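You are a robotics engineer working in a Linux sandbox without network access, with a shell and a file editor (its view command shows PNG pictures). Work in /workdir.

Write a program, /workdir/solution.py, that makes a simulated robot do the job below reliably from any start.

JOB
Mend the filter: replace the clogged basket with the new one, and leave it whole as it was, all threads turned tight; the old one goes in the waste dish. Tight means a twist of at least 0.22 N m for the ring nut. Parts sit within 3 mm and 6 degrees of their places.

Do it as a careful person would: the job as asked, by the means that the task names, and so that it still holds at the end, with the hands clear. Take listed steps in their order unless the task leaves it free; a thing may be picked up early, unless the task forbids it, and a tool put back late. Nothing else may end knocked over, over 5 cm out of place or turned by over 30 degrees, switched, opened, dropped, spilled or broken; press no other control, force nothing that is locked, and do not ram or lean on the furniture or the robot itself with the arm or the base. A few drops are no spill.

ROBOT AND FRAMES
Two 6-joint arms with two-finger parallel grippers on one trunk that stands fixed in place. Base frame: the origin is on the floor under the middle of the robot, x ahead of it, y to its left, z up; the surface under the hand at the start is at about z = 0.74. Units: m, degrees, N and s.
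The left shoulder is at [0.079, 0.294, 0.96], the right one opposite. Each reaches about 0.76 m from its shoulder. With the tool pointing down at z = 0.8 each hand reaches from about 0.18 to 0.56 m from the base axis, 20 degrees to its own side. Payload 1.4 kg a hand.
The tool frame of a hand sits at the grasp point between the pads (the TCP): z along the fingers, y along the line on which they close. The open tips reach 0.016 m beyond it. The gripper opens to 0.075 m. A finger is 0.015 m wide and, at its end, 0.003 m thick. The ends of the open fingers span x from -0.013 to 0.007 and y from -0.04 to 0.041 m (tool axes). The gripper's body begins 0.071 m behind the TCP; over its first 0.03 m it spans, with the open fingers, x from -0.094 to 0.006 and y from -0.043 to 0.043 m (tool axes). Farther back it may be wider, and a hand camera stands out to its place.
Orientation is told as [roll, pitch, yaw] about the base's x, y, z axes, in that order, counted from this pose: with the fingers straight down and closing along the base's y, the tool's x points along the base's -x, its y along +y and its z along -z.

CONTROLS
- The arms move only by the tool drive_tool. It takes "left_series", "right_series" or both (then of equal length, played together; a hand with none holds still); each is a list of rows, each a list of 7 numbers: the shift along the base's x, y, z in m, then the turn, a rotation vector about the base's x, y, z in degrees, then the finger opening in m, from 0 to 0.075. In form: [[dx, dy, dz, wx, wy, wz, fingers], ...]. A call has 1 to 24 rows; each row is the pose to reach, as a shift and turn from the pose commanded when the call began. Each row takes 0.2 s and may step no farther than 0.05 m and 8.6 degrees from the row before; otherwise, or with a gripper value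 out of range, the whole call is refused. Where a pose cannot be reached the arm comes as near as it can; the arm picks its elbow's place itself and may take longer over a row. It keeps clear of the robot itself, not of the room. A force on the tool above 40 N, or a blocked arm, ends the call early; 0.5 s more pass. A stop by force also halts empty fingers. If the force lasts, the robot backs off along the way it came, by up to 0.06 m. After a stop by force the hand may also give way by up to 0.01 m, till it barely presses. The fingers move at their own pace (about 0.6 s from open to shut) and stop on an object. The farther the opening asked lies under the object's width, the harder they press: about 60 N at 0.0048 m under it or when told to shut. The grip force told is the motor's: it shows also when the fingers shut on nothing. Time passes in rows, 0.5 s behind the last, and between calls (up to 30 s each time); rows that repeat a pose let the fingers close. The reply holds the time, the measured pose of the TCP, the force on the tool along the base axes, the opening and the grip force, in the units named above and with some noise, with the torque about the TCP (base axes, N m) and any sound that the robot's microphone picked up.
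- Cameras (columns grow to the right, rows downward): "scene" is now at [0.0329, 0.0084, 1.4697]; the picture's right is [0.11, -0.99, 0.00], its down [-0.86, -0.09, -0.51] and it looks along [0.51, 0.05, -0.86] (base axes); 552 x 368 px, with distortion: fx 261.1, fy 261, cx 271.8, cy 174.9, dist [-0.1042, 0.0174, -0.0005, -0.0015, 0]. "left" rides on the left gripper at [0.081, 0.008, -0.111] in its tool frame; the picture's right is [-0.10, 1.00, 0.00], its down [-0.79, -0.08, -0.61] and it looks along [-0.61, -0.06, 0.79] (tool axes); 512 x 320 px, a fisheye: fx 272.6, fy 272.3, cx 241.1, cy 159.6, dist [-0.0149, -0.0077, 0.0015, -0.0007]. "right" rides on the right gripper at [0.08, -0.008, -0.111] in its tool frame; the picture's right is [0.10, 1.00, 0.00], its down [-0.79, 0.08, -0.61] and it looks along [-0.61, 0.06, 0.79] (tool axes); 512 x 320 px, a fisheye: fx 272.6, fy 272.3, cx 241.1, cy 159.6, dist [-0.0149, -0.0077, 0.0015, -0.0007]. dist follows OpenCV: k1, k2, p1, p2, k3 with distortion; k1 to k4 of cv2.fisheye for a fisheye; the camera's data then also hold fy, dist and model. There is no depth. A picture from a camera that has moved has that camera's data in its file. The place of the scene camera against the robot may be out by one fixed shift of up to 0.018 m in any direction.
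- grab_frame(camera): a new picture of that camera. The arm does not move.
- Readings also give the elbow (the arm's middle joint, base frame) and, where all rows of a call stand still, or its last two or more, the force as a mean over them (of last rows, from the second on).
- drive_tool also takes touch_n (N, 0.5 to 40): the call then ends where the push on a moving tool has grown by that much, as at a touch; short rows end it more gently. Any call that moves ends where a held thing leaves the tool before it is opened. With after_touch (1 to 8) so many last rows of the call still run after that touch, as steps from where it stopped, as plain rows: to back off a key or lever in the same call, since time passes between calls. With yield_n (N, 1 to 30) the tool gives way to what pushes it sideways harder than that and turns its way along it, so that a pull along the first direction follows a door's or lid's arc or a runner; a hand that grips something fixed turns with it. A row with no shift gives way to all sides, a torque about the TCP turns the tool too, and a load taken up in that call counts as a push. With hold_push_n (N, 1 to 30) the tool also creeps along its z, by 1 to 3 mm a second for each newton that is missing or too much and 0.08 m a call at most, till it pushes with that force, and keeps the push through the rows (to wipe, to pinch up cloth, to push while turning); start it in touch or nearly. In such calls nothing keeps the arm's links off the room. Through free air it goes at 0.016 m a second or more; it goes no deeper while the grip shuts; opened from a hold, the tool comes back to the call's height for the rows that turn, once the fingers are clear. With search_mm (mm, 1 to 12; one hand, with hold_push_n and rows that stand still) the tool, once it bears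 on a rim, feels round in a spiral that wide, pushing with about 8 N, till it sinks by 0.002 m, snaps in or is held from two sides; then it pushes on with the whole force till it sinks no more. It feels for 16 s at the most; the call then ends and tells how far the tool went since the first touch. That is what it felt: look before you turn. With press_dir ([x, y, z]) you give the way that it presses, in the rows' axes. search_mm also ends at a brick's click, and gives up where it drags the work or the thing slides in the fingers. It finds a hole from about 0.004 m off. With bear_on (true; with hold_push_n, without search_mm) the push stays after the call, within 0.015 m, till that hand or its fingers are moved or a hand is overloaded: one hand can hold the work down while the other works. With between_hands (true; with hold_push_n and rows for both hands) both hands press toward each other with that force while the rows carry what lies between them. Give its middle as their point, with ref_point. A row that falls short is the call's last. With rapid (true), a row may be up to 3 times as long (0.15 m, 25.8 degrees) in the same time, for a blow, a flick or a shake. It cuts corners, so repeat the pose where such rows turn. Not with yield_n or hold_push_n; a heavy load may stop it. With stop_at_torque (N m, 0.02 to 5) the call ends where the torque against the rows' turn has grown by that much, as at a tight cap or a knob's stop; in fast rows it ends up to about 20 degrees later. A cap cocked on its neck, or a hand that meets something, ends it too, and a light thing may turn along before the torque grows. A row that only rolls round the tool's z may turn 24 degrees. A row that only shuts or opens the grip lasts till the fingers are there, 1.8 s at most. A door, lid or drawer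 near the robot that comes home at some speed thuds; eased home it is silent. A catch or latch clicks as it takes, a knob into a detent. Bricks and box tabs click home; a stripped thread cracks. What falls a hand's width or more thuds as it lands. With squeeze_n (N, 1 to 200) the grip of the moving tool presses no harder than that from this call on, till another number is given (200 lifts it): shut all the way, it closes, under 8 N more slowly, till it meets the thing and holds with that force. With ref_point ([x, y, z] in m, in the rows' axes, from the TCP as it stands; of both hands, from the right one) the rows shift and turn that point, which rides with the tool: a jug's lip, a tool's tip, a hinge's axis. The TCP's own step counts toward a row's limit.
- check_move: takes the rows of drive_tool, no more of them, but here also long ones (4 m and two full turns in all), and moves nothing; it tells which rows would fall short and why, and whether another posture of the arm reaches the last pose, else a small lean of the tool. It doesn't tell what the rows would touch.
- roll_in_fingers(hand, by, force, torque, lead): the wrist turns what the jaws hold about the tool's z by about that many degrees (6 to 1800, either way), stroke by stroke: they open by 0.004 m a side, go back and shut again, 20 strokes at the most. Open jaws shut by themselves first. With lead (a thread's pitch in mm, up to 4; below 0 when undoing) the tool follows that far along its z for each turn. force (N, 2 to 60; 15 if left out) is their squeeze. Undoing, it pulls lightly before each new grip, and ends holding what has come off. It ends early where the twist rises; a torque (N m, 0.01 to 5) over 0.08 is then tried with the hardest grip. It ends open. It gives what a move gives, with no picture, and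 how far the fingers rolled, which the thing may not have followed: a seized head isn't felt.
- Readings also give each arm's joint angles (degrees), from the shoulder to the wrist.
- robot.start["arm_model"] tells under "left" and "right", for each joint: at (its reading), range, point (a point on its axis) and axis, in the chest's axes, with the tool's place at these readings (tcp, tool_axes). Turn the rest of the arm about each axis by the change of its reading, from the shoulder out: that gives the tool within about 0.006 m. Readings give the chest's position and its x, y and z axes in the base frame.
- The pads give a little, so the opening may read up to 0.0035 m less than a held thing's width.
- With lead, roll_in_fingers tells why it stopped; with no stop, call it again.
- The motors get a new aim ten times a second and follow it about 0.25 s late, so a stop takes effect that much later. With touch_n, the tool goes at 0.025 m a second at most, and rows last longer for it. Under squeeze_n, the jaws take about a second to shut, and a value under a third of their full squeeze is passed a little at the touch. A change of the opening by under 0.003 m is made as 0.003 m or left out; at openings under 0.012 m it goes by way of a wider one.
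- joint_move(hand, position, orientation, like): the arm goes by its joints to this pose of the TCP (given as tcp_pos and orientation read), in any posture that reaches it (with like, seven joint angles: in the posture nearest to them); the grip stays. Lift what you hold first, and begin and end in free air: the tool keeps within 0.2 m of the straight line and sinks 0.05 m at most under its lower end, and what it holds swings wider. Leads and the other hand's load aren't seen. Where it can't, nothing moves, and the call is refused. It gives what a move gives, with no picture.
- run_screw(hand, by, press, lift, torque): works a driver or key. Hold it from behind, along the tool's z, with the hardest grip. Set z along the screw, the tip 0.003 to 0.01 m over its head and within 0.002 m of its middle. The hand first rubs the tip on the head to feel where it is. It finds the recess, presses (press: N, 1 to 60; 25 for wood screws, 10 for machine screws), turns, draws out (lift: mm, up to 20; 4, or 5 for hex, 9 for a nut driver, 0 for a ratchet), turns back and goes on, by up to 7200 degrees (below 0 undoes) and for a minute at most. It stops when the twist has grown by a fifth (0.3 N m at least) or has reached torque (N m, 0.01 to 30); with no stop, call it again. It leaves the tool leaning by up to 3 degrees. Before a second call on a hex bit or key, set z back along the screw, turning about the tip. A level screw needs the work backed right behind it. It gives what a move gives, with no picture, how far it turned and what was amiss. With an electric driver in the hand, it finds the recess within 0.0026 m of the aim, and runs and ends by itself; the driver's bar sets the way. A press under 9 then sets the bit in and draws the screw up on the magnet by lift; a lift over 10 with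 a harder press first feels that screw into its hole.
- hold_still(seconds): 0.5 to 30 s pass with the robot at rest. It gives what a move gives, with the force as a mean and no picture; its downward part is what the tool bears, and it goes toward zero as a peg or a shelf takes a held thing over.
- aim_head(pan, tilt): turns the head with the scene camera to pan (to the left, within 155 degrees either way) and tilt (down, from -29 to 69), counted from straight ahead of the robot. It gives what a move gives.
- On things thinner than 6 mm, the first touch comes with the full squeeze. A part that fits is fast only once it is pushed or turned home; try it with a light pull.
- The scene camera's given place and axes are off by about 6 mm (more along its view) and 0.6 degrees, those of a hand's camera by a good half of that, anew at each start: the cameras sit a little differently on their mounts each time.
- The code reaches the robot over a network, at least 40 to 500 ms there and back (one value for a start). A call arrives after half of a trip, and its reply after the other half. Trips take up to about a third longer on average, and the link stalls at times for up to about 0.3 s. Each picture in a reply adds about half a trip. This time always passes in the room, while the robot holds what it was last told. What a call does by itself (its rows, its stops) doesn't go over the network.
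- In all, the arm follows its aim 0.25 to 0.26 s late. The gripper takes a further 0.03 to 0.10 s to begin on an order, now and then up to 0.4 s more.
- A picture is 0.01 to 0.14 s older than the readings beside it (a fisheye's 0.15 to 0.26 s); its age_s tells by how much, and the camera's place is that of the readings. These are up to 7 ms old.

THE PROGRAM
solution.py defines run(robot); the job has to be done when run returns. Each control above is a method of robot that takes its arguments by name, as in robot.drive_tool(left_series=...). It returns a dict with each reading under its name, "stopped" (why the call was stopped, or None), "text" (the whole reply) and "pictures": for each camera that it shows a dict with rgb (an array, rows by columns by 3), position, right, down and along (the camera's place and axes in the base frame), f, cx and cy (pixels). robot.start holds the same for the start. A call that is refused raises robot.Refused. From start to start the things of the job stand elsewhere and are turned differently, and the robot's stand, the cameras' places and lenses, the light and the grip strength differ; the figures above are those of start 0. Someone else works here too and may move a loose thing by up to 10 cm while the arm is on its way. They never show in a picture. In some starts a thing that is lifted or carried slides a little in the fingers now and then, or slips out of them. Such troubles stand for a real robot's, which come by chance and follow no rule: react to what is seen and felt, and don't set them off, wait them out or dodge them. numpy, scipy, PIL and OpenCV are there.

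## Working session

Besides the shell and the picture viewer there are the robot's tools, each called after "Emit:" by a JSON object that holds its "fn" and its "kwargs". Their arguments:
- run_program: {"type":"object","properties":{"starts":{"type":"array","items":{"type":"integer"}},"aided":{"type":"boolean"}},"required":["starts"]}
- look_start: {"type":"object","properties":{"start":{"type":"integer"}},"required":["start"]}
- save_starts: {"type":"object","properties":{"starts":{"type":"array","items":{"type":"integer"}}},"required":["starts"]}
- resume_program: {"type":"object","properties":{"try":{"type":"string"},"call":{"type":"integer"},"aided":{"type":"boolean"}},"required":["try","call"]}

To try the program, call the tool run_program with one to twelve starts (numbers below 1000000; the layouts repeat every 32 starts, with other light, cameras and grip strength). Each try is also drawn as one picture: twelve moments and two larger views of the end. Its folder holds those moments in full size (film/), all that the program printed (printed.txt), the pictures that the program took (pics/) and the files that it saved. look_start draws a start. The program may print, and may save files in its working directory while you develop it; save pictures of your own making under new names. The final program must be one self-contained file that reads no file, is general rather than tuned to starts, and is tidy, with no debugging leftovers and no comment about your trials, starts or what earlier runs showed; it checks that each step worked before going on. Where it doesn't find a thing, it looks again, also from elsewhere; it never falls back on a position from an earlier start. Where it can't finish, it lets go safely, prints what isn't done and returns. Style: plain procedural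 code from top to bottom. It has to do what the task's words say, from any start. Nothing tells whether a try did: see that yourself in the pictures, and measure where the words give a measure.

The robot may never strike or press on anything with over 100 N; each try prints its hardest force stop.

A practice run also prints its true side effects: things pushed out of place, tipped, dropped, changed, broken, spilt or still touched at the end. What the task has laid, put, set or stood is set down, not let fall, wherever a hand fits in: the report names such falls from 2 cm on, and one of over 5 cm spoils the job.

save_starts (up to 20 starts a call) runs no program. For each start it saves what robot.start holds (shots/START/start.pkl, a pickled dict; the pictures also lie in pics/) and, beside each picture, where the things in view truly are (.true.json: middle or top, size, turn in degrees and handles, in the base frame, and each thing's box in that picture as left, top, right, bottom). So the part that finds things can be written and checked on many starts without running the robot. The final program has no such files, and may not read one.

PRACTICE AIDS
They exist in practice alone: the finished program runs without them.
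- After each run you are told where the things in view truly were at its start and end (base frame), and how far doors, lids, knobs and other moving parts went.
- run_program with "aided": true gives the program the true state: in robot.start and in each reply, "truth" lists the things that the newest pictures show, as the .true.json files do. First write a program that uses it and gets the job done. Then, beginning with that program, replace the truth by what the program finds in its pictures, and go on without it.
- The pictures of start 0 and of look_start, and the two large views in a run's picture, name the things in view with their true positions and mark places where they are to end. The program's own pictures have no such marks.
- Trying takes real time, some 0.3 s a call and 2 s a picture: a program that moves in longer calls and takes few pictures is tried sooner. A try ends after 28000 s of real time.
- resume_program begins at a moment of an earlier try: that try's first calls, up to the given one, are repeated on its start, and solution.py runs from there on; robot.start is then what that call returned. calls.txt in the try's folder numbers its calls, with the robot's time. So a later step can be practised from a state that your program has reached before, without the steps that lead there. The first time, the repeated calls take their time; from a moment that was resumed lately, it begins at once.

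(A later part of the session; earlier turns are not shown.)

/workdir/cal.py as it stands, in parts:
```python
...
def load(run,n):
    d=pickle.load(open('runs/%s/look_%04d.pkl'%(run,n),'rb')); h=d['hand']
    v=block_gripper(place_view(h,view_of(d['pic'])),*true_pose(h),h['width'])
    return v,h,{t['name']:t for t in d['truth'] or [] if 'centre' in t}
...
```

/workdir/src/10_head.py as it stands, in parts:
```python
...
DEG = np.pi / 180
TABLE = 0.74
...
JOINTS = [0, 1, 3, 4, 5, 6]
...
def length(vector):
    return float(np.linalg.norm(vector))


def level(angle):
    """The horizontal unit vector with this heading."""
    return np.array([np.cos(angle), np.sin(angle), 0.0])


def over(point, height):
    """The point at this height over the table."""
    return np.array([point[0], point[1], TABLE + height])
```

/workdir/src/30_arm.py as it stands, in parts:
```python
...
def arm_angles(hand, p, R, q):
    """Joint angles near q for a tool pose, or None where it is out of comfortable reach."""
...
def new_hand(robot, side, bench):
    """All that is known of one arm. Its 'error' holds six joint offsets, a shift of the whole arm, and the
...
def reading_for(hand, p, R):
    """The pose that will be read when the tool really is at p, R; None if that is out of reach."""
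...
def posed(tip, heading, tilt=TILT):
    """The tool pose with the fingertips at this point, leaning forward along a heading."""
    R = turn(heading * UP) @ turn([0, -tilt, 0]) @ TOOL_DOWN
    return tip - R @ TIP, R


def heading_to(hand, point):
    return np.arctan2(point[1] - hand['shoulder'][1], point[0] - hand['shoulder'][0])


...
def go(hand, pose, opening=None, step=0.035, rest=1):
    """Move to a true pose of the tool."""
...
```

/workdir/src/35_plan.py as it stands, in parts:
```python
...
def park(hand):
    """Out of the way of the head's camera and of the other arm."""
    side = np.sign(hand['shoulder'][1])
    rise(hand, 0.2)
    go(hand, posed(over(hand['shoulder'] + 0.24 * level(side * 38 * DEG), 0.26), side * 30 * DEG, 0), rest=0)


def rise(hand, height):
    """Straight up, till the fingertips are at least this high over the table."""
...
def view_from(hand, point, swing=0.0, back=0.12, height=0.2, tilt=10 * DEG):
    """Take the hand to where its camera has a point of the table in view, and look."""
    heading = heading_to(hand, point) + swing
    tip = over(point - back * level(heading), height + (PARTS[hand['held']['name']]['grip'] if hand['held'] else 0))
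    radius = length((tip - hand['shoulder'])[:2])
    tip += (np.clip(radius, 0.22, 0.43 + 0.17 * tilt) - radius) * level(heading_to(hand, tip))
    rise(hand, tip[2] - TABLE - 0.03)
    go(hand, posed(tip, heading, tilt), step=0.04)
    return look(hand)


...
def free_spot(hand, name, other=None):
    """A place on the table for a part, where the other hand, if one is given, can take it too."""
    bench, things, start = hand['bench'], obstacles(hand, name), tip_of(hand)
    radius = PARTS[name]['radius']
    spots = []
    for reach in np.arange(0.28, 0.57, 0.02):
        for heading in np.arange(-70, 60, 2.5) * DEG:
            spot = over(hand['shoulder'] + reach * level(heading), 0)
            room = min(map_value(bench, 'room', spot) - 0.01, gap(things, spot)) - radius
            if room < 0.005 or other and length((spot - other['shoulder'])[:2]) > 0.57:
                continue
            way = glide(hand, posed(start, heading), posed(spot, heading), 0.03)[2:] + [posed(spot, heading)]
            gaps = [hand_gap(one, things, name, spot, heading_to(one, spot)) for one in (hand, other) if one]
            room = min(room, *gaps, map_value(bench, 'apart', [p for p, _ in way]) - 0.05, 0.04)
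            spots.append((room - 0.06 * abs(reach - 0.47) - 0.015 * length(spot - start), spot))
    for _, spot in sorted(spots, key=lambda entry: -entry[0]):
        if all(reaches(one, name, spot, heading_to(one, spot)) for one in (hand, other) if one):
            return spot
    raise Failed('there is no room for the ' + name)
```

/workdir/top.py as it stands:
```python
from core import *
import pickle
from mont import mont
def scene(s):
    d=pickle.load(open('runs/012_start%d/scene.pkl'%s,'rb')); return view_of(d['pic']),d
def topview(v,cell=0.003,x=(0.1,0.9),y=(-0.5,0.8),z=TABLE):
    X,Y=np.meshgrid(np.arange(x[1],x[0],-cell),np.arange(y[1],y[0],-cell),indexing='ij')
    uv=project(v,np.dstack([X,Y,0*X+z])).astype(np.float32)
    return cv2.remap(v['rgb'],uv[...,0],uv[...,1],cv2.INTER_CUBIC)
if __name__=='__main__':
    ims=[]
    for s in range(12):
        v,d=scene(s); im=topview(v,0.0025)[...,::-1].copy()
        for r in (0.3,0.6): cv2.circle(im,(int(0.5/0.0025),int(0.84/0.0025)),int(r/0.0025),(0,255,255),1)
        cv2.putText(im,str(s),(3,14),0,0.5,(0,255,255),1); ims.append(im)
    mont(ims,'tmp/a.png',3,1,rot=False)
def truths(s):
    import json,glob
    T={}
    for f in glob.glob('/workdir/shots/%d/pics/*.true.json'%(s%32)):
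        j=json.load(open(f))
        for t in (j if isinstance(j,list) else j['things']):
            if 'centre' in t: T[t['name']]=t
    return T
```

View /workdir/tmp/a.png

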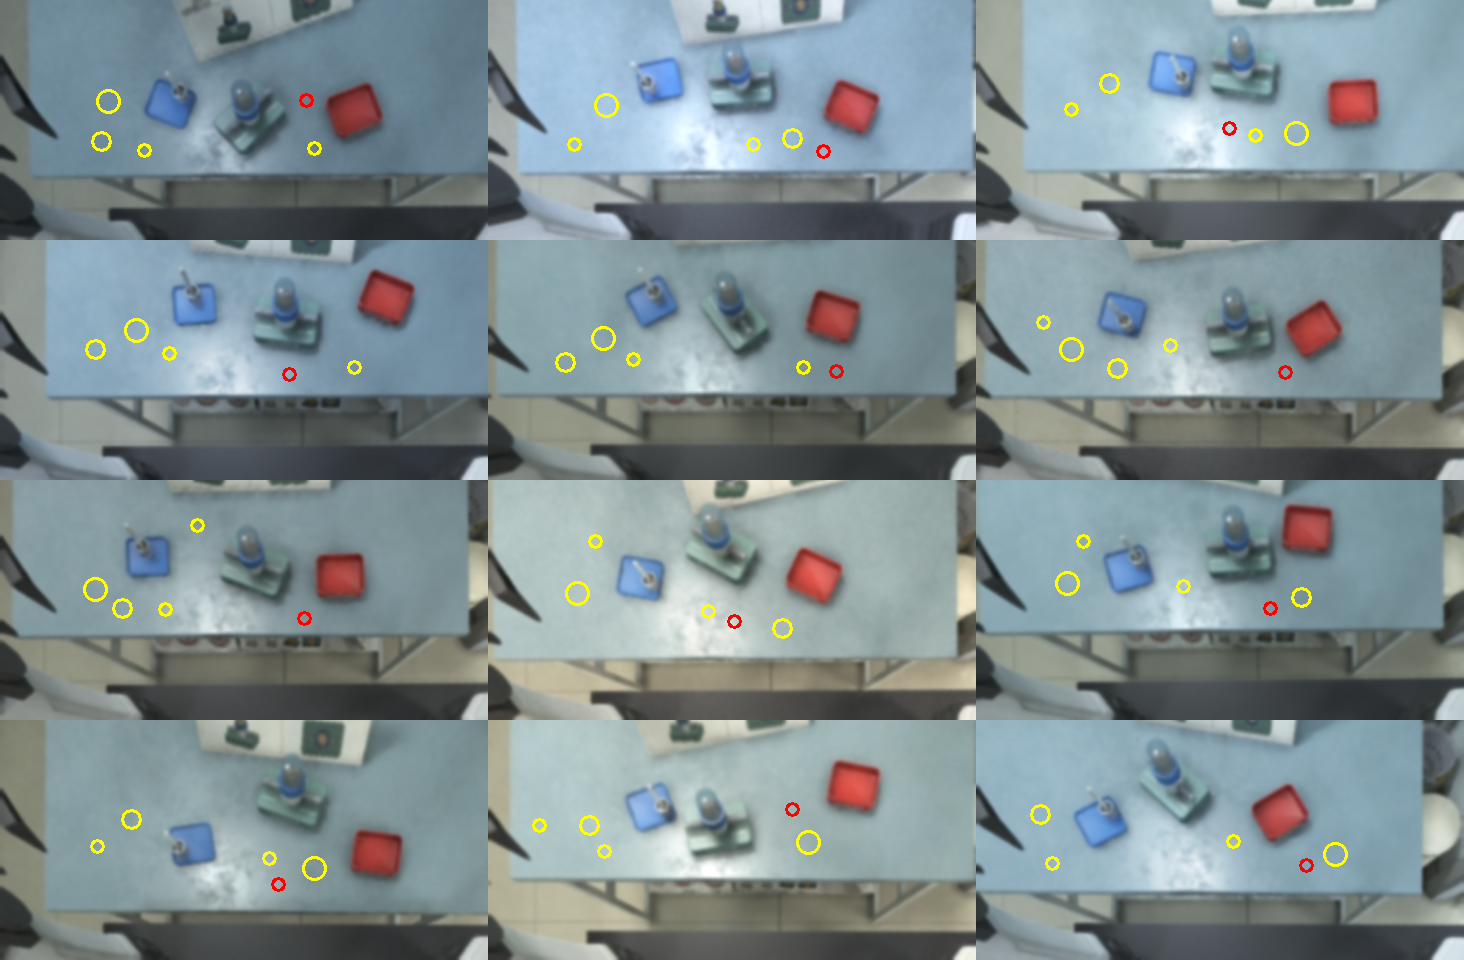

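```bash
cd /workdir && python3 - <<'E'
s=open('src/35_plan.py').read()
s=s.replace("spots.append((room - 0.06 * abs(reach - 0.47) - 0.015 * length(spot - start), spot))","spots.append((room - 0.06 * abs(reach - 0.47) - 0.02 * abs(heading), spot))")
open('src/35_plan.py','w').write(s)
E
./mk; python3 t12.py
```

```text
0 [41, 47, 40, 29, 'direct', 15, np.float64(0.0), True, array([ 0., 30.])] 0.6
1 [47, 64, 39, 43, 'relay', 46, np.float64(0.0), True, array([ 0., 30.])] 0.7
2 [40, 45, 41, 46, 'relay', 58, np.float64(0.0), True, array([ 0., 30.])] 0.9
3 [53, 57, 41, 43, 'relay', 53, np.float64(0.0), True, array([ 0., 30.])] 0.7
4 [48, 66, 41, 42, 'relay', 40, np.float64(0.0), True, array([ 0., 30.])] 0.6
5 [48, 44, 32, 30, 'direct', 28, np.float64(0.0), True, array([ 0., 30.])] 0.5
6 [47, 25, 61, 41, 'direct', 32, np.float64(0.0), True, array([ 0., 30.])] 0.4
7 [62, 41, 46, 51, 'direct', 40, np.float64(0.0), True, array([ 0., 30.])] 0.8
8 [42, 38, 28, 40, 'relay', 41, np.float64(0.0), True, array([ 0., 30.])] 0.5
9 [40, 48, 62, 42, 'direct', 43, np.float64(0.0), True, array([ 0., 30.])] 1.1
10 [40, 43, 40, 42, 'relay', 36, np.float64(0.0), True, array([ 0., 30.])] 0.6
11 [50, 42, 39, 40, 'direct', 37, np.float64(0.0), True, array([ 0., 30.])] 0.6
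```

Emit:
{"fn": "run_program", "kwargs": {"starts": [1,23], "aided": true}}

```text
start 1: the program ran to its end; ended at 391 s after 214 calls; force stops 0; side effects: none; picture: runs/016_start1/film.png
truly, at the start (base frame, m): suction filter unit middle [0.491, 0.118, 0.783], turned -87.0 degrees; new basket middle [0.49, 0.356, 0.791], turned -34.0 degrees; coarse strainer middle [0.491, 0.118, 0.822], turned -87.0 degrees; splash cone middle [0.491, 0.118, 0.853], turned -87.0 degrees; filter dome middle [0.491, 0.118, 0.848], turned -87.0 degrees; ring nut middle [0.491, 0.118, 0.816], turned -87.0 degrees; waste dish top [0.43, -0.169, 0.746], turned -113.0 degrees; waste dish middle [0.43, -0.169, 0.753], turned -113.0 degrees; blue spares tray middle [0.509, 0.333, 0.745], turned -78.0 degrees
truly, at the end (base frame, m): suction filter unit middle [0.491, 0.118, 0.783], turned -87.0 degrees; new basket middle [0.49, 0.356, 0.791], turned -34.0 degrees; coarse strainer middle [0.355, 0.544, 0.762], turned -26.0 degrees; splash cone middle [0.364, -0.029, 0.75], turned -115.0 degrees; seal ring middle [0.491, 0.118, 0.817], turned -87.0 degrees; filter dome middle [0.37, 0.396, 0.767], turned -46.0 degrees; ring nut middle [0.461, 0.487, 0.751], turned 26.0 degrees; clogged basket middle [0.43, -0.17, 0.791], turned -141.0 degrees; waste dish top [0.43, -0.169, 0.746], turned -113.0 degrees; waste dish middle [0.43, -0.169, 0.753], turned -113.0 degrees; blue spares tray middle [0.509, 0.333, 0.745], turned -78.0 degrees; suction filter leaflet middle [0.729, 0.072, 0.873], turned -82.0 degrees
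Trying again: the fingers did not get hold of the strainer.
Stopped: the right hand cannot reach [ 0.25  -0.449  1.016]. Still to do: change the baskets, put the filter together, tighten the ring nut.
The right hand could not be taken away.

start 23: the program ran to its end; ended at 785 s after 470 calls; force stops 0; side effects: none; picture: runs/016_start23/film.png
truly, at the start (base frame, m): suction filter unit middle [0.295, 0.188, 0.783], turned -60.0 degrees; new basket middle [0.371, 0.43, 0.791], turned 22.0 degrees; coarse strainer middle [0.295, 0.188, 0.822], turned -60.0 degrees; splash cone middle [0.295, 0.188, 0.853], turned -60.0 degrees; filter dome middle [0.295, 0.188, 0.848], turned -60.0 degrees; ring nut middle [0.295, 0.188, 0.816], turned -60.0 degrees; clogged basket middle [0.295, 0.188, 0.821], turned -60.0 degrees; waste dish top [0.402, -0.077, 0.746], turned -79.0 degrees; waste dish middle [0.402, -0.077, 0.753], turned -79.0 degrees; blue spares tray middle [0.39, 0.437, 0.745], turned -82.0 degrees; suction filter leaflet middle [0.652, 0.108, 0.873], turned -102.0 degrees
truly, at the end (base frame, m): suction filter unit middle [0.295, 0.188, 0.783], turned -60.0 degrees; new basket middle [0.295, 0.188, 0.821], turned -27.0 degrees; coarse strainer middle [0.295, 0.188, 0.822], turned -56.0 degrees; splash cone middle [0.295, 0.188, 0.853], turned -57.0 degrees; filter dome middle [0.295, 0.189, 0.848], turned -60.0 degrees; ring nut middle [0.295, 0.188, 0.816], turned -82.0 degrees; clogged basket middle [0.405, -0.079, 0.791], turned -83.0 degrees; waste dish top [0.402, -0.077, 0.746], turned -79.0 degrees; blue spares tray middle [0.39, 0.437, 0.745], turned -82.0 degrees
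The filter is mended.
```

```bash
cd /workdir; for r in 016_start1 016_start23; do echo "## $r"; grep -vE "^\[[0-9]+\] +(fit|foot|turn|truth|NUT)" runs/$r/log.txt | cut -c1-170; done
```

```text
## 016_start1
[3] == get_ready []
[6]   search 8 2 0.8s match 0.75 n 141 [501.6656 123.6624 740.199 ] 93.3365
[6]   search 1 1 0.1s match 0.80 n 36 [ 442.493  -165.2307  739.6996] 67.3298
[15]   search 1 13 0.3s match 0.87 n 98 [491.5426 354.6137 744.2769] -0.0002
[15] == put_aside ['ring nut']
[79] PULL 70.4116 76.8609 76.5338
[92] == put_aside ['dome']
[111] == put_aside ['splash cone']
[130] == put_aside ['strainer']
[139] STOP stopped in row 1 (left hand): the held thing left the tool; the commanded pose is now the measured one
[139] TEXT stopped in row 1 (left hand): the held thing left the tool; the commanded pose is now the measured one
[140] AGAIN the fingers did not get hold of the strainer
[140] == put_aside ['strainer']
[158] == throw_away []
[181] == find_unit []
[187] == throw_away []
[198]   search 1 1 0.1s match 0.81 n 39 [ 424.7166 -175.1664  738.1955] 66.0349
[210] FAILED the right hand cannot reach [ 0.25  -0.449  1.016]
## 016_start23
[3] == get_ready []
[6]   search 8 2 0.8s match 0.85 n 162 [294.7842 193.6428 740.2264] 121.0195
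[6]   search 1 1 0.1s match 0.78 n 36 [402.5253 -69.6551 739.6744] 100.8849
[15]   search 1 13 0.3s match 0.78 n 95 [370.0484 433.7331 743.9862] 0.0009
[15] == put_aside ['ring nut']
[92] PULL 70.3261 80.3038 80.1701
[105] == put_aside ['dome']
[122] == put_aside ['splash cone']
[140] == put_aside ['strainer']
[157] == throw_away []
[170]   search 1 1 0.1s match 0.94 n 35 [399.6955 -80.7646 740.6787] 100.8691
[178] == put_back ['new basket']
[211] SEATED new basket 36.0643 36.8319 36.0
[211] == put_back ['strainer']
[254] SEATED strainer 60.0 59.6278 60.0
[254] == put_back ['splash cone']
[284] SEATED splash cone 103.7 103.4802 103.7
[284] == put_back ['dome']
[330] SEATED dome 80.3 79.6117 80.3
[330] == put_back ['ring nut']
[383] SEATED ring nut 71.0 70.758 71.0
[383] == tighten []
```

View /workdir/runs/016_start23/film.png

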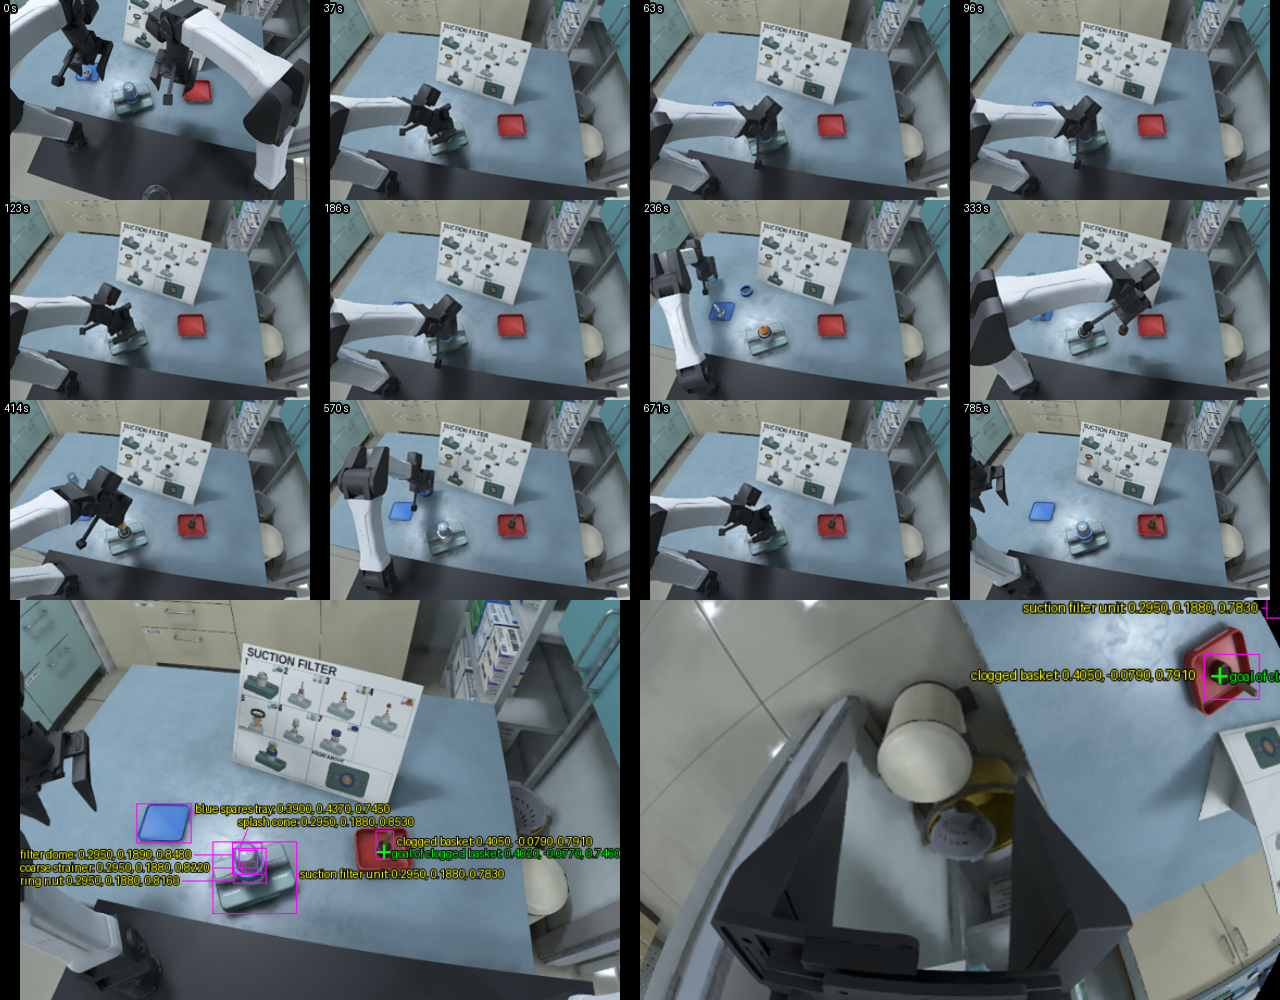

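```bash
cd /workdir && awk '/^\[13[0-9]\]|^\[14[0-6]\]/' runs/016_start1/log.txt | cut -c1-170; awk '/^\[138\]/,/^\[141\]/' runs/016_start1/text.txt | grep -vE "^(right|chest|head)" | cut -c1-160; awk '/^\[(18[1-9]|19[0-9]|20[0-9])\]/' runs/016_start1/log.txt | cut -c1-170; ls runs/016_start1 | grep -E "look_01[34]"
```

```text
[130] == put_aside ['strainer']
[133]   fit 6 match 0.85 n 214 |z| 1.3 d [0.5 1.3 0. ] [0.  0.1 0.1]
[135]   fit 6 match 0.80 n 325 |z| 1.3 d [-0.3  0.5 -0.7] [-0.  -0.  -0.2]
[139] STOP stopped in row 1 (left hand): the held thing left the tool; the commanded pose is now the measured one
[139] TEXT stopped in row 1 (left hand): the held thing left the tool; the commanded pose is now the measured one
[140] AGAIN the fingers did not get hold of the strainer
[140] == put_aside ['strainer']
[142]   fit 6 match 0.81 n 349 |z| 2.3 d [-0.  -0.5  0.8] [ 0.  -0.   0.1]
[138] drive_tool {} [1] 
time: 266.4
left_tcp_pos: [0.4843, 0.1189, 0.8473]
left_orientation: [-0.5, -31.5, -22.4]
left_wrist_force: [-2.0, -0.4, 0.7]
left_torque: [0.02, -0.01, 0.04]
left_width: 0.0749
left_finger_force: 0.0
left_joint angles: [23.0, 29.3, 0.0, 101.6, 17.6, 89.8, 0.5]
left_elbow: [0.1972, 0.2419, 1.19]
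left joints allow a turn about the tool's z of: [120.0, -120.0]
[139] drive_tool {'squeeze_n': 12} [2] 
time: 270.2
left_tcp_pos: [0.4835, 0.1193, 0.8473]
left_orientation: [-0.5, -31.5, -22.3]
left_wrist_force: [2.0, -1.9, -0.2]
left_mean force: [-0.28, -0.11, 0.89]
left_torque: [0.03, 0.05, 0.02]
left_width: 0.0245
left_finger_force: 0.0
left_joint angles: [23.0, 29.0, 0.0, 102.0, 17.5, 89.8, 0.6]
left_elbow: [0.1959, 0.2421, 1.1911]
left joints allow a turn about the tool's z of: [120.0, -120.0]
stopped in row 1 (left hand): the held thing left the tool; the commanded pose is now the measured one
[140] drive_tool {} [2] 
time: 271.9
left_tcp_pos: [0.483, 0.1181, 0.8471]
left_orientation: [-0.7, -31.6, -22.3]
left_wrist_force: [0.1, -0.1, -0.3]
left_mean force: [-0.66, 0.08, -0.19]
left_torque: [0.04, -0.02, -0.02]
left_width: 0.0742
left_finger_force: 0.0
left_joint angles: [23.1, 29.0, 0.0, 102.1, 17.3, 89.7, 0.6]
left_elbow: [0.1959, 0.2421, 1.1911]
left joints allow a turn about the tool's z of: [120.0, -120.0]
[141] drive_tool {} [2] 
[181] == find_unit []
[183]   fit 6 match 0.72 n 218 |z| 1.2 d [ -2.9 -10.5  -2.9] [-0.3  2.1 -1.8]
[185]   fit 6 match 0.81 n 224 |z| 0.6 d [-1.4  0.5 -0.2] [-0.1  0.2 -0. ]
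[187]   fit 6 match 0.73 n 261 |z| 1.3 d [-0.6  1.7  0.5] [ 0.   0.2 -0.1]
[187] == throw_away []
[190]   fit 1 match 0.79 n 143 |z| 0.4 d [ 0.3  0.4 -0.6] [ 0.1 -0.   0. ]
[192]   fit 1 match 0.79 n 178 |z| 0.8 d [-0.3  0.4 -0.1] [ 0.3 -0.1  0. ]
[198]   search 1 1 0.1s match 0.81 n 39 [ 424.7166 -175.1664  738.1955] 66.0349
[201]   fit 1 match 0.77 n 147 |z| 1.0 d [-0.4  0.  -0.2] [ 0.1 -0.2 -0. ]
[201]   fit 1 match 0.80 n 147 |z| 1.7 d [-0.7 -0.1  0.9] [ 0.7 -1.8 -0. ]
[203]     foot [1.5 1.3] z 7.8 lag [ 0.5  0.2 -0.8] lean [ 0.  -0.2] F [-0.   0.2  1.1]
[204]     foot [0.8 1.6] z 5.5 lag [ 1.2 -0.1 -1. ] lean [ 0.  -0.2] F [-0.4  0.7  1.1]
[205]     foot [2.3 1.1] z 3.7 lag [-0.   0.4 -1.7] lean [-0.2 -0.1] F [-0.3 -0.1  0.4]
[206]     foot [2.7 1.6] z 1.9 lag [-0.3 -0.2 -2.3] lean [-0.3 -0.1] F [0.3 0.8 0. ]
[207]     foot [4.3 1.5] z 1.7 lag [-1.4 -0.1 -4.6] lean [-0.6 -0.1] F [0.2 0.5 2.1]
[208]     foot [6.2 1.3] z 1.5 lag [-2.8  0.2 -6.8] lean [-1.  -0.1] F [-0.5  0.4  2.2]
look_0133.pkl
look_0135.pkl
look_0142.pkl
look_0147.pkl
```

```bash
cd /workdir && grep -E "NUT|turn" runs/016_start23/log.txt | sed -E 's/turn t [0-9.]+ //' | cut -c1-150 | awk 'NR<8 || NR>48'; grep -E "NUT|turn" runs/016_start1/log.txt | sed -E 's/turn t [0-9.]+ //' | cut -c1-150 | head -8; grep -c truth runs/016_start23/log.txt
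```

```text
[21] NUT 64.598 unit [293.4571 187.5471] 119.6278
[23] tip [292.3 187.1 808.7] [  0.2 -29.8  13.2] aim-read [ 1.3 -0.1 -0.5] [ 0.1 -0.1  1.2] F [ 1.4  0.4 -4. ] T [ 0.32  0.2  -0.11] w 0.0614 17.0
[25] NUT 65.1433 unit [294.1695 188.349 ] 119.6965
[28] tip [292.3 186.6 809.1] [ -0.2 -29.7  13.3] aim-read [2.2 0.7 0.2] [ 0.1 -0.1  1.1] F [-0.3 -0.2 -0.6] T [ 0.41  0.16 -0.11] w 0.0613 17.1
[30] NUT 65.537 unit [294.271  188.1923] 119.6046
[32] tip [293.9 187.3 809.5] [ -0.1 -29.6  13.5] aim-read [1.  0.1 0. ] [ 0.1 -0.2  0.9] F [-1.7  1.6 -0.5] T [ 0.05 -0.07 -0.06] w 0.0613 17.0
[34] NUT 65.9375 unit [294.4358 188.3352] 119.865
[438] NUT 66.5934 unit [294.131  186.8731] 120.2418
[440] tip [295.4 189.9 809.4] [  0.8 -29.5 -65.1] aim-read [ 0.5 -4.  -2.7] [-0.8  0.3 -1. ] F [-1.8 -0.2  3. ] T [0.06 0.09 0.1 ] w 0.0616 16.8
[442] NUT 66.13 unit [294.3668 186.6909] 120.1168
[443] tip [296.1 189.7 808. ] [  1.  -29.5 -65.4] aim-read [-0.9 -3.6 -1.2] [-0.7  0.6 -0.6] F [-3.5  0.9  2.8] T [ 0.06 -0.16  0.02] w 0.0608 17.1
[445] NUT 65.7107 unit [294.4111 186.7775] 120.1911
[446] tip [293.9 187.9 810. ] [  0.5 -29.8   5.1] aim-read [ 1.7 -2.3 -3.2] [-0.3 -0.3 -1. ] F [-3.5  0.4  6.9] T [-0.4  -0.1   0.08] w 0.0616 16.8
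[447] tip [293.6 187.9 809.8] [  0.7 -29.8  -4.8] aim-read [ 2.  -2.2 -2.9] [-0.5 -0.2 -1.1] F [-1.9  1.1  7.4] T [-0.43 -0.01  0.09] w 0.0616 16.6
[448] tip [294.1 188.6 809.5] [  0.9 -29.7 -15. ] aim-read [ 1.6 -2.9 -2.6] [-0.6 -0.2 -1. ] F [-3.6  1.6  8.5] T [-0.33 -0.01  0.11] w 0.0616 17.2
[449] tip [294.2 188.9 809.5] [  1.  -29.7 -25.1] aim-read [ 1.5 -3.2 -2.7] [-0.8 -0.  -0.9] F [-2.1  2.2  8.1] T [-0.21  0.03  0.09] w 0.0616 16.3
[450] tip [294.5 189.7 809.4] [  1.  -29.8 -35.1] aim-read [ 1.4 -4.  -2.5] [-0.7  0.3 -1. ] F [-3.5  2.   6.1] T [ 0.04 -0.05  0.07] w 0.0616 16.8
[451] tip [294.8 189.9 809.5] [  1.2 -30.  -45.1] aim-read [ 1.2 -4.3 -2.5] [-0.5  0.6 -1. ] F [-2.7  2.1  3.5] T [-0.09  0.09  0.04] w 0.0616 17.1
[452] tip [295.  190.4 809.4] [  1.  -29.3 -55.2] aim-read [ 0.8 -4.7 -2.5] [-0.9  0.2 -0.8] F [-2.9  2.2  4.1] T [-0.06 -0.11  0.09] w 0.0616 16.7
[453] tip [295.5 190.7 809. ] [  1.  -29.1 -65.6] aim-read [ 0.3 -4.9 -2.2] [-1.   0.3 -0.5] F [-3.4  2.1  4.7] T [-0.02 -0.09  0.04] w 0.0616 16.8
[455] NUT 65.2568 unit [294.1925 186.6568] 120.1269
[457] tip [294.3 188.1 809. ] [  0.7 -30.4   4.6] aim-read [ 0.9 -0.7 -2.5] [-0.7  0.3 -0.7] F [-2.   1.   4.9] T [-0.4  -0.09  0.05] w 0.061 17.2
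[458] tip [294.3 188.3 809.2] [  0.7 -30.2  -5.4] aim-read [ 1.  -0.9 -2.7] [-0.6  0.2 -0.7] F [-2.7  0.   7. ] T [-0.2  -0.01  0.06] w 0.061 17.2
[459] tip [294.5 188.7 808.9] [  0.7 -30.  -15.5] aim-read [ 0.7 -1.3 -2.4] [-0.6  0.1 -0.6] F [0.  1.  1.9] T [-0.11  0.01  0.07] w 0.061 16.6
[460] tip [294.8 189.2 808.9] [  0.6 -30.  -25.7] aim-read [ 0.5 -1.8 -2.4] [-0.5  0.1 -0.3] F [-1.6  0.4  3.7] T [ 0.08 -0.06  0.07] w 0.061 17.1
[461] tip [294.9 189.2 808.9] [  0.7 -30.  -35.2] aim-read [ 0.4 -1.8 -2.4] [-0.5  0.3 -0.9] F [-2.1 -0.3  2.4] T [-0.01  0.02  0.08] w 0.061 16.6
[462] tip [295.6 188.  808.5] [  0.3 -30.2 -43.2] aim-read [-0.1 -0.6 -1.8] [-0.1  0.3 -2.7] F [-1.   0.9  3.1] T [-0.13  0.1   0.32] w 0.0606 16.9
[463] tip [297.1 187.8 808.1] [ -0.4 -30.6 -52.1] aim-read [-1.6 -0.5 -1.3] [ 0.6  0.  -3.5] F [-1.1 -1.3 -0.9] T [ 0.1  -0.13  0.66] w 0.061 18.7
[21] NUT 64.4869 unit [492.1005 115.2113] 92.5177
[23] tip [490.9 113.4 808.7] [ -0.1 -29.6  16.3] aim-read [ 0.3  1.4 -2.3] [ 0.5 -0.1  0.6] F [ 2.  -1.1 -0.6] T [-0.05  0.14 -0.06] w 0.0616 16.6
[25] NUT 64.9898 unit [492.0794 115.9911] 92.3286
[27] tip [492.8 114.6 809.1] [ -0.  -29.8  16.2] aim-read [ 0.5  1.6 -1.1] [-0.   0.2  0.9] F [-0.8  0.2 -0.9] T [ 0.34  0.22 -0.08] w 0.0605 16.5
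[29] NUT 65.4224 unit [492.728  117.7658] 92.4504
[32] tip [490.9 115.3 808.3] [ -0.3 -29.8  16.1] aim-read [1.8 3.  1.8] [ 0.4 -0.1  1. ] F [-1.  -0.8 -0.3] T [ 0.2   0.17 -0.09] w 0.0616 16.8
[34] NUT 65.943 unit [492.7668 115.8796] 92.4588
[39] tip [492.7 114.7 810.4] [ -0.6 -29.9  16.2] aim-read [ 0.2  1.  -0.8] [0.3 0.4 1.3] F [ 1.5 -0.4  0.4] T [ 0.41  0.3  -0.07] w 0.0605 17.9
86
```

```bash
cd /workdir && python3 - <<'E'
s=open('src/35_plan.py').read()
s=s.replace("go(hand, posed(over(hand['shoulder'] + 0.24 * level(side * 38 * DEG), 0.26), side * 30 * DEG, 0), rest=0)","go(hand, posed(over(hand['shoulder'] + 0.27 * level(side * 38 * DEG), 0.24), side * 30 * DEG, 15 * DEG), rest=0)")
open('src/35_plan.py','w').write(s)
E
./mk; cat > t13.py <<'E'
from top import *
class Rb: pass
rb=Rb(); rb.start=pickle.load(open('shots/1/start.pkl','rb'))
L=new_hand(rb,'left',{})
print([L['model']['range'][j] for j in JOINTS])
for r,h,t in ((0.24,0.26,0),(0.27,0.24,15),(0.22,0.2,10),(0.46,0.2,10),(0.22,0.265,10),(0.46,0.265,10),(0.22,0.16,30),(0.52,0.16,30),(0.49,0.195,20)):
    q=arm_angles(L,*posed(over(L['shoulder']+r*level(0),h),0,t*DEG),L['q']); print(r,h,t,None if q is None else np.round(q/DEG))
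E
python3 t13.py
```

```text
[[-148.0, 173.0], [-88.0, 118.0], [2.0, 175.0], [-88.0, 88.0], [2.0, 178.0], [-118.0, 118.0]]
0.24 0.26 0 [-0.  3. 93. 84. 90. -0.]
0.27 0.24 15 [ -0.  -5. 105.  65.  90.  -0.]
0.22 0.2 10 [ -0. -11. 119.  62.  90.  -0.]
0.46 0.2 10 [-0. 48. 41. 81. 90. -0.]
0.22 0.265 10 [ -0. -10. 104.  77.  90.  -0.]
0.46 0.265 10 None
0.22 0.16 30 [ -0. -31. 144.  37.  90.  -0.]
0.52 0.16 30 [-0. 37. 72. 41. 90. -0.]
0.49 0.195 20 [-0. 42. 54. 64. 90. -0.]
```

```bash
cd /workdir && python3 - <<'E'
s=open('src/35_plan.py').read()
s=s.replace('''    tip += (np.clip(radius, 0.22, 0.43 + 0.17 * tilt) - radius) * level(heading_to(hand, tip))
    rise(hand, tip[2] - TABLE - 0.03)
    go(hand, posed(tip, heading, tilt), step=0.04)
''','''    tip += (np.clip(radius, 0.22, 0.48) - radius) * level(heading_to(hand, tip))
    poses = [posed(tip, heading, tilt + more * DEG) for more in (0, 8, 16, 24)]
    rise(hand, tip[2] - TABLE - 0.03)
    go(hand, next((pose for pose in poses if reading_for(hand, *pose)), poses[-1]), step=0.04)
''')
open('src/35_plan.py','w').write(s)
E
./mk
```

```text
(no output)
```

Emit:
{"fn": "run_program", "kwargs": {"starts": [3,5,9,12,24,0], "aided": true}}

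```text
start 3: the program ran to its end; ended at 786 s after 482 calls; force stops 0; side effects: none; picture: runs/017_start3/film.png
truly, at the start (base frame, m): suction filter unit middle [0.502, 0.03, 0.783], turned -98.0 degrees; new basket middle [0.576, 0.269, 0.791], turned 18.0 degrees; coarse strainer middle [0.502, 0.03, 0.822], turned -98.0 degrees; splash cone middle [0.502, 0.03, 0.853], turned -98.0 degrees; filter dome middle [0.502, 0.03, 0.848], turned -98.0 degrees; ring nut middle [0.502, 0.03, 0.816], turned -98.0 degrees; waste dish top [0.565, -0.226, 0.746], turned -112.0 degrees; blue spares tray middle [0.557, 0.27, 0.745], turned -86.0 degrees; waste dish middle [0.565, -0.226, 0.753], turned -112.0 degrees
truly, at the end (base frame, m): suction filter unit middle [0.502, 0.03, 0.783], turned -98.0 degrees; new basket middle [0.503, 0.03, 0.821], turned -12.0 degrees; coarse strainer middle [0.503, 0.03, 0.822], turned -98.0 degrees; splash cone middle [0.503, 0.03, 0.853], turned -99.0 degrees; filter dome middle [0.502, 0.03, 0.848], turned -98.0 degrees; ring nut middle [0.502, 0.03, 0.816], turned -32.0 degrees; clogged basket middle [0.558, -0.244, 0.791], turned -138.0 degrees; waste dish top [0.565, -0.226, 0.746], turned -112.0 degrees; blue spares tray middle [0.557, 0.27, 0.745], turned -86.0 degrees
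Trying again: the fingers did not get hold of the strainer.
The filter is mended.

start 5: the program ran to its end; ended at 686 s after 443 calls; force stops 0; side effects: none; picture: runs/017_start5/film.png
truly, at the start (base frame, m): suction filter unit middle [0.488, 0.094, 0.783], turned -82.0 degrees; new basket middle [0.504, 0.384, 0.791], turned 56.0 degrees; splash cone middle [0.488, 0.094, 0.853], turned -82.0 degrees; filter dome middle [0.488, 0.094, 0.848], turned -82.0 degrees; ring nut middle [0.488, 0.094, 0.816], turned -82.0 degrees; waste dish top [0.492, -0.102, 0.746], turned -57.0 degrees; waste dish middle [0.492, -0.102, 0.753], turned -57.0 degrees; blue spares tray middle [0.533, 0.4, 0.745], turned -105.0 degrees
truly, at the end (base frame, m): suction filter unit middle [0.488, 0.094, 0.783], turned -82.0 degrees; new basket middle [0.488, 0.095, 0.821], turned 19.0 degrees; coarse strainer middle [0.488, 0.095, 0.822], turned -86.0 degrees; splash cone middle [0.488, 0.095, 0.853], turned -89.0 degrees; seal ring middle [0.488, 0.094, 0.817], turned -82.0 degrees; filter dome middle [0.487, 0.094, 0.848], turned -82.0 degrees; ring nut middle [0.488, 0.094, 0.816], turned -27.0 degrees; clogged basket middle [0.482, -0.091, 0.791], turned -99.0 degrees; waste dish top [0.492, -0.102, 0.746], turned -57.0 degrees; blue spares tray middle [0.533, 0.4, 0.745], turned -105.0 degrees
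The filter is mended.

start 9: the program ran to its end; ended at 925 s after 481 calls; force stops 0; side effects: none; picture: runs/017_start9/film.png
truly, at the start (base frame, m): suction filter unit middle [0.509, 0.018, 0.783], turned -109.0 degrees; new basket middle [0.377, 0.306, 0.791], turned 27.0 degrees; coarse strainer middle [0.509, 0.018, 0.822], turned -109.0 degrees; splash cone middle [0.509, 0.018, 0.853], turned -109.0 degrees; filter dome middle [0.509, 0.018, 0.848], turned -109.0 degrees; ring nut middle [0.509, 0.018, 0.816], turned -109.0 degrees; waste dish top [0.368, -0.201, 0.746], turned -97.0 degrees; waste dish middle [0.368, -0.201, 0.753], turned -97.0 degrees; blue spares tray middle [0.394, 0.277, 0.745], turned -81.0 degrees; suction filter leaflet middle [0.721, 0.037, 0.873], turned -95.0 degrees
truly, at the end (base frame, m): suction filter unit middle [0.509, 0.018, 0.783], turned -109.0 degrees; new basket middle [0.508, 0.018, 0.821], turned -7.0 degrees; coarse strainer middle [0.508, 0.018, 0.822], turned -107.0 degrees; splash cone middle [0.508, 0.018, 0.853], turned -101.0 degrees; filter dome middle [0.509, 0.018, 0.848], turned -109.0 degrees; ring nut middle [0.509, 0.018, 0.816], turned -53.0 degrees; clogged basket middle [0.371, -0.201, 0.791], turned -160.0 degrees; waste dish top [0.368, -0.201, 0.746], turned -97.0 degrees; blue spares tray middle [0.394, 0.277, 0.745], turned -81.0 degrees; waste dish middle [0.368, -0.201, 0.753], turned -97.0 degrees
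The filter is mended.

start 12: the program ran to its end; ended at 310 s after 180 calls; force stops 0; side effects: none; picture: runs/017_start12/film.png
truly, at the start (base frame, m): suction filter unit middle [0.506, 0.069, 0.783], turned -139.0 degrees; new basket middle [0.608, 0.353, 0.791], turned -32.0 degrees; coarse strainer middle [0.506, 0.069, 0.822], turned -139.0 degrees; splash cone middle [0.506, 0.069, 0.853], turned -139.0 degrees; filter dome middle [0.506, 0.069, 0.848], turned -139.0 degrees; ring nut middle [0.506, 0.069, 0.816], turned -139.0 degrees; waste dish top [0.617, -0.145, 0.746], turned -69.0 degrees; waste dish middle [0.617, -0.145, 0.753], turned -69.0 degrees
truly, at the end (base frame, m): suction filter unit middle [0.506, 0.069, 0.783], turned -139.0 degrees; new basket middle [0.608, 0.353, 0.791], turned -32.0 degrees; coarse strainer middle [0.546, 0.501, 0.753], turned 67.0 degrees; splash cone middle [0.453, 0.548, 0.75], turned -80.0 degrees; seal ring middle [0.506, 0.069, 0.817], turned -141.0 degrees; filter dome middle [0.505, 0.435, 0.767], turned -99.0 degrees; ring nut middle [0.485, 0.261, 0.751], turned -49.0 degrees; clogged basket middle [0.506, 0.069, 0.821], turned -139.0 degrees; waste dish top [0.617, -0.145, 0.746], turned -69.0 degrees
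Trying again: the strainer slipped out of the fingers.
Stopped: the strainer is not to be found. Still to do: open the filter, change the baskets, put the filter together, tighten the ring nut.

start 24: the program ran to its end; ended at 715 s after 471 calls; force stops 0; side effects: none; picture: runs/017_start24/film.png
truly, at the start (base frame, m): suction filter unit middle [0.543, 0.263, 0.783], turned -112.0 degrees; new basket middle [0.46, 0.423, 0.791], turned -135.0 degrees; coarse strainer middle [0.543, 0.263, 0.822], turned -112.0 degrees; splash cone middle [0.543, 0.263, 0.853], turned -112.0 degrees; filter dome middle [0.543, 0.263, 0.848], turned -112.0 degrees; ring nut middle [0.543, 0.263, 0.816], turned -112.0 degrees; waste dish top [0.516, -0.056, 0.746], turned -82.0 degrees; waste dish middle [0.516, -0.056, 0.753], turned -82.0 degrees; blue spares tray middle [0.482, 0.438, 0.745], turned -77.0 degrees
truly, at the end (base frame, m): suction filter unit middle [0.542, 0.264, 0.783], turned -113.0 degrees; new basket middle [0.542, 0.264, 0.821], turned -157.0 degrees; coarse strainer middle [0.543, 0.264, 0.822], turned -117.0 degrees; splash cone middle [0.542, 0.264, 0.853], turned -117.0 degrees; filter dome middle [0.542, 0.264, 0.848], turned -113.0 degrees; ring nut middle [0.542, 0.264, 0.816], turned -58.0 degrees; clogged basket middle [0.518, -0.057, 0.791], turned -166.0 degrees; waste dish top [0.516, -0.056, 0.746], turned -82.0 degrees; blue spares tray middle [0.482, 0.438, 0.745], turned -77.0 degrees
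The filter is mended.

start 0: the program ran to its end; ended at 438 s after 275 calls; force stops 0; side effects: none; picture: runs/017_start0/film.png
truly, at the start (base frame, m): suction filter unit middle [0.409, 0.139, 0.783], turned -46.0 degrees; new basket middle [0.471, 0.313, 0.791], turned -157.0 degrees; coarse strainer middle [0.409, 0.139, 0.822], turned -46.0 degrees; splash cone middle [0.409, 0.139, 0.853], turned -46.0 degrees; filter dome middle [0.409, 0.139, 0.848], turned -46.0 degrees; ring nut middle [0.409, 0.139, 0.816], turned -46.0 degrees; clogged basket middle [0.409, 0.139, 0.821], turned -46.0 degrees; waste dish top [0.424, -0.124, 0.746], turned -69.0 degrees; waste dish middle [0.424, -0.124, 0.753], turned -69.0 degrees; blue spares tray middle [0.451, 0.345, 0.745], turned -112.0 degrees; suction filter leaflet middle [0.718, 0.105, 0.873], turned -71.0 degrees
truly, at the end (base frame, m): suction filter unit middle [0.354, 0.163, 0.783], turned -45.0 degrees; new basket middle [0.354, 0.163, 0.821], turned -180.0 degrees; coarse strainer middle [0.354, 0.163, 0.822], turned -40.0 degrees; splash cone middle [0.336, 0.376, 0.75], turned -7.0 degrees; seal ring middle [0.354, 0.163, 0.817], turned -45.0 degrees; filter dome middle [0.367, 0.494, 0.767], turned 11.0 degrees; ring nut middle [0.464, 0.533, 0.751], turned 75.0 degrees; clogged basket middle [0.424, -0.128, 0.791], turned -70.0 degrees; waste dish top [0.424, -0.124, 0.746], turned -69.0 degrees; blue spares tray middle [0.451, 0.345, 0.745], turned -112.0 degrees
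Trying again: the left hand did not get to [0.302 0.366 0.786].
Trying again: the left hand did not get to [0.302 0.366 0.786].
Trying again: the left hand did not get to [0.302 0.366 0.786].
Trying again: the left hand did not get to [0.302 0.366 0.786].
Trying again: the left hand did not get to [0.302 0.366 0.786].
Stopped: the left hand did not get to [0.302 0.366 0.786]. Still to do: put the filter together, tighten the ring nut.
```

```bash
cd /workdir; for s in 3 5 9 24; do echo "## $s"; grep -E "NUT|turn|truth ring" runs/017_start$s/log.txt | sed -E 's/turn t [0-9.]+ //; s/aim-read.*F/F/' | cut -c1-130 | tail -9; grep -E "PULL|SEATED|CAUGHT|STOP|TEXT" runs/017_start$s/log.txt | cut -c1-150 | tr '\n' ';'; echo; done
```

```text
## 3
[468] NUT 65.2449 unit [502.8886  32.8506] 82.3428
[468]    truth ring nut [502.  30. 817.] 28.0 0
[470] tip [504.   33.8 809.6] [  0.  -29.9   0.2] F [0.3 0.5 3. ] T [-0.35 -0.05  0.06] w 0.0614 17.0
[471] tip [503.5  33.3 809.7] [  0.1 -29.7 -10.2] F [ 1.8 -2.   2. ] T [-0.06  0.09  0.07] w 0.0614 16.5
[472] tip [503.5  32.9 809.8] [  0.1 -29.7 -20. ] F [1.9 0.  2.7] T [-0.27  0.19  0.1 ] w 0.0614 16.9
[473] tip [504.3  34.3 809.6] [  0.1 -29.9 -30. ] F [ 3.5 -0.2  2. ] T [-0.05  0.16  0.02] w 0.0614 16.1
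[474] tip [503.5  33.5 809. ] [ -0.1 -30.  -39.6] F [-3.3  2.6  0.8] T [-0.12 -0.04  0.15] w 0.0614 16.5
[475] tip [504.6  34.8 809.1] [  0.  -30.  -48.2] F [-2.7  0.1  1.8] T [ 0.21 -0.29  0.47] w 0.0611 16.0
[477]    truth ring nut [502.  30. 816.] -32.0 0
[80] PULL 69.8598 76.4975 77.4703;[138] STOP stopped in row 2 (left hand): the held thing left the tool; the commanded pose is now the measured one;[138] TEXT stopped in row 2 (left hand): the held thing left the tool; the commanded pose is now the measured one;[251] SEATED new basket 36.0 37.198 36.0;[293] SEATED strainer 60.0 60.1391 60.0;[328] SEATED splash cone 103.7 104.0764 103.7;[367] SEATED dome 80.3 79.9098 80.3;[412] SEATED ring nut 71.0 70.7727 71.0;
## 5
[429]    truth ring nut [488.  94. 817.] 34.0 0
[430] tip [485.6  93.4 811. ] [  0.3 -30.1   5. ] F [ 1.  -0.5  2.4] T [-0.29  0.05  0.07] w 0.0616 15.9
[431] tip [485.6  93.9 810.4] [  0.4 -29.9  -4.8] F [-0.7  1.1  4.4] T [-0.27  0.    0.07] w 0.0616 15.9
[432] tip [486.1  94.5 810.4] [  0.4 -29.5 -14.7] F [-1.1  0.6  3.9] T [-0.17 -0.04  0.11] w 0.0616 16.4
[433] tip [486.2  94.7 810.3] [  0.5 -29.5 -25. ] F [-0.4  0.6  1.8] T [-0.21  0.05  0.06] w 0.0616 16.0
[434] tip [486.4  95.7 810.1] [  0.4 -29.7 -34.7] F [-0.7  0.8  0.9] T [-0.05  0.11  0.11] w 0.0616 16.2
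[435] tip [486.5  95.  809.9] [  0.5 -29.5 -43.7] F [-3.  -0.1  0.9] T [-0.01 -0.1   0.33] w 0.0616 16.0
[436] tip [488.4  93.7 809.5] [  0.2 -29.9 -52.5] F [-2.1 -1.2  0.2] T [ 0.07 -0.09  0.51] w 0.0616 16.2
[438]    truth ring nut [488.  94. 816.] -27.0 0
[76] PULL 70.3883 77.3411 77.1655;[218] SEATED new basket 36.2103 36.8195 36.0;[263] SEATED strainer 60.0 59.9225 60.0;[295] SEATED splash cone 103.7 103.8635 103.7;[333] SEATED dome 80.3 79.9127 80.3;[373] SEATED ring nut 71.0 70.8374 71.0;
## 9
[467] tip [511.8  24.3 809.4] [  0.1 -30.2   0.3] F [0.2 0.6 2.3] T [-0.33 -0.04  0.07] w 0.0616 16.5
[468] tip [511.8  24.2 809.3] [  0.1 -30.3 -10.1] F [-0.4 -0.5  3.4] T [-0.36  0.07  0.11] w 0.0616 16.3
[469] tip [511.7  24.3 809.1] [  0.1 -30.  -19.9] F [-0.4  1.2  2.3] T [-0.33  0.02  0.06] w 0.0616 16.5
[470] tip [511.6  24.  809.1] [  0.1 -29.8 -30.2] F [ 3.5 -1.   0.9] T [-0.09  0.17 -0.02] w 0.0616 16.2
[471] tip [512.   24.4 808.4] [  0.  -30.2 -39.7] F [ 0.9  1.4 -0.5] T [-0.22  0.22  0.09] w 0.0616 16.2
[472] tip [512.4  24.9 808.5] [ -0.1 -30.1 -49.1] F [-2.8  1.6  0.1] T [-0.2   0.13  0.29] w 0.0616 16.3
[473] tip [512.6  27.1 808.6] [ -0.2 -29.5 -59.1] F [-4.9  0.5  0.6] T [ 0.07 -0.1   0.24] w 0.0609 16.2
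[474] tip [514.2  24.8 808.5] [ -0.4 -29.9 -67. ] F [-6.6  0.   0.4] T [ 0.06 -0.24  0.75] w 0.0611 18.0
[476]    truth ring nut [509.  18. 816.] -53.0 0
[86] PULL 70.085 76.3911 75.6557;[254] SEATED new basket 37.2717 37.3574 36.0;[295] SEATED strainer 60.0 60.16 60.0;[325] SEATED splash cone 104.8197 104.1883 103.7;[363] SEATED dome 80.3 79.6383 80.3;[409] SEATED ring nut 71.0 70.3749 71.0;
## 24
[456]    truth ring nut [543. 263. 817.] 8.0 0
[458] tip [546.6 265.7 808.9] [ -0.  -30.2  27.1] F [ 0.8 -0.6  2.5] T [-0.17 -0.08  0.11] w 0.0611 16.3
[459] tip [546.6 264.3 808.7] [  0.1 -30.   17. ] F [-0.1  0.7  3.9] T [-0.24 -0.08  0.06] w 0.0611 16.9
[460] tip [546.9 264.7 809. ] [ -0.  -30.1   6.8] F [0.4 0.4 1.6] T [-0.23 -0.07  0.05] w 0.0611 16.8
[461] tip [547.  264.5 808.8] [  0.1 -29.9  -3. ] F [0.2 1.8 3.1] T [-0.24 -0.06  0.08] w 0.0611 16.8
[462] tip [547.1 265.3 808.3] [ -0.  -30.2 -12.9] F [-4.6  0.6  1.1] T [-0.16 -0.1   0.11] w 0.0611 16.7
[463] tip [547.2 264.4 808.5] [  0.  -30.5 -22.3] F [-1.8 -0.1  1.2] T [-0.16  0.16  0.28] w 0.0611 16.7
[464] tip [546.9 266.1 808.5] [ -0.1 -30.1 -30.3] F [-3.1 -1.5 -0.5] T [ 0.2  -0.22  0.65] w 0.0611 17.5
[466]    truth ring nut [542. 264. 816.] -58.0 0
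[82] PULL 70.1434 75.9315 76.8284;[238] SEATED new basket 36.7207 36.6511 36.0;[282] SEATED strainer 60.0 59.4844 60.0;[314] SEATED splash cone 103.7 103.5583 103.7;[355] SEATED dome 80.3 79.8221 80.3;[402] SEATED ring nut 71.0 70.6463 71.0;
```

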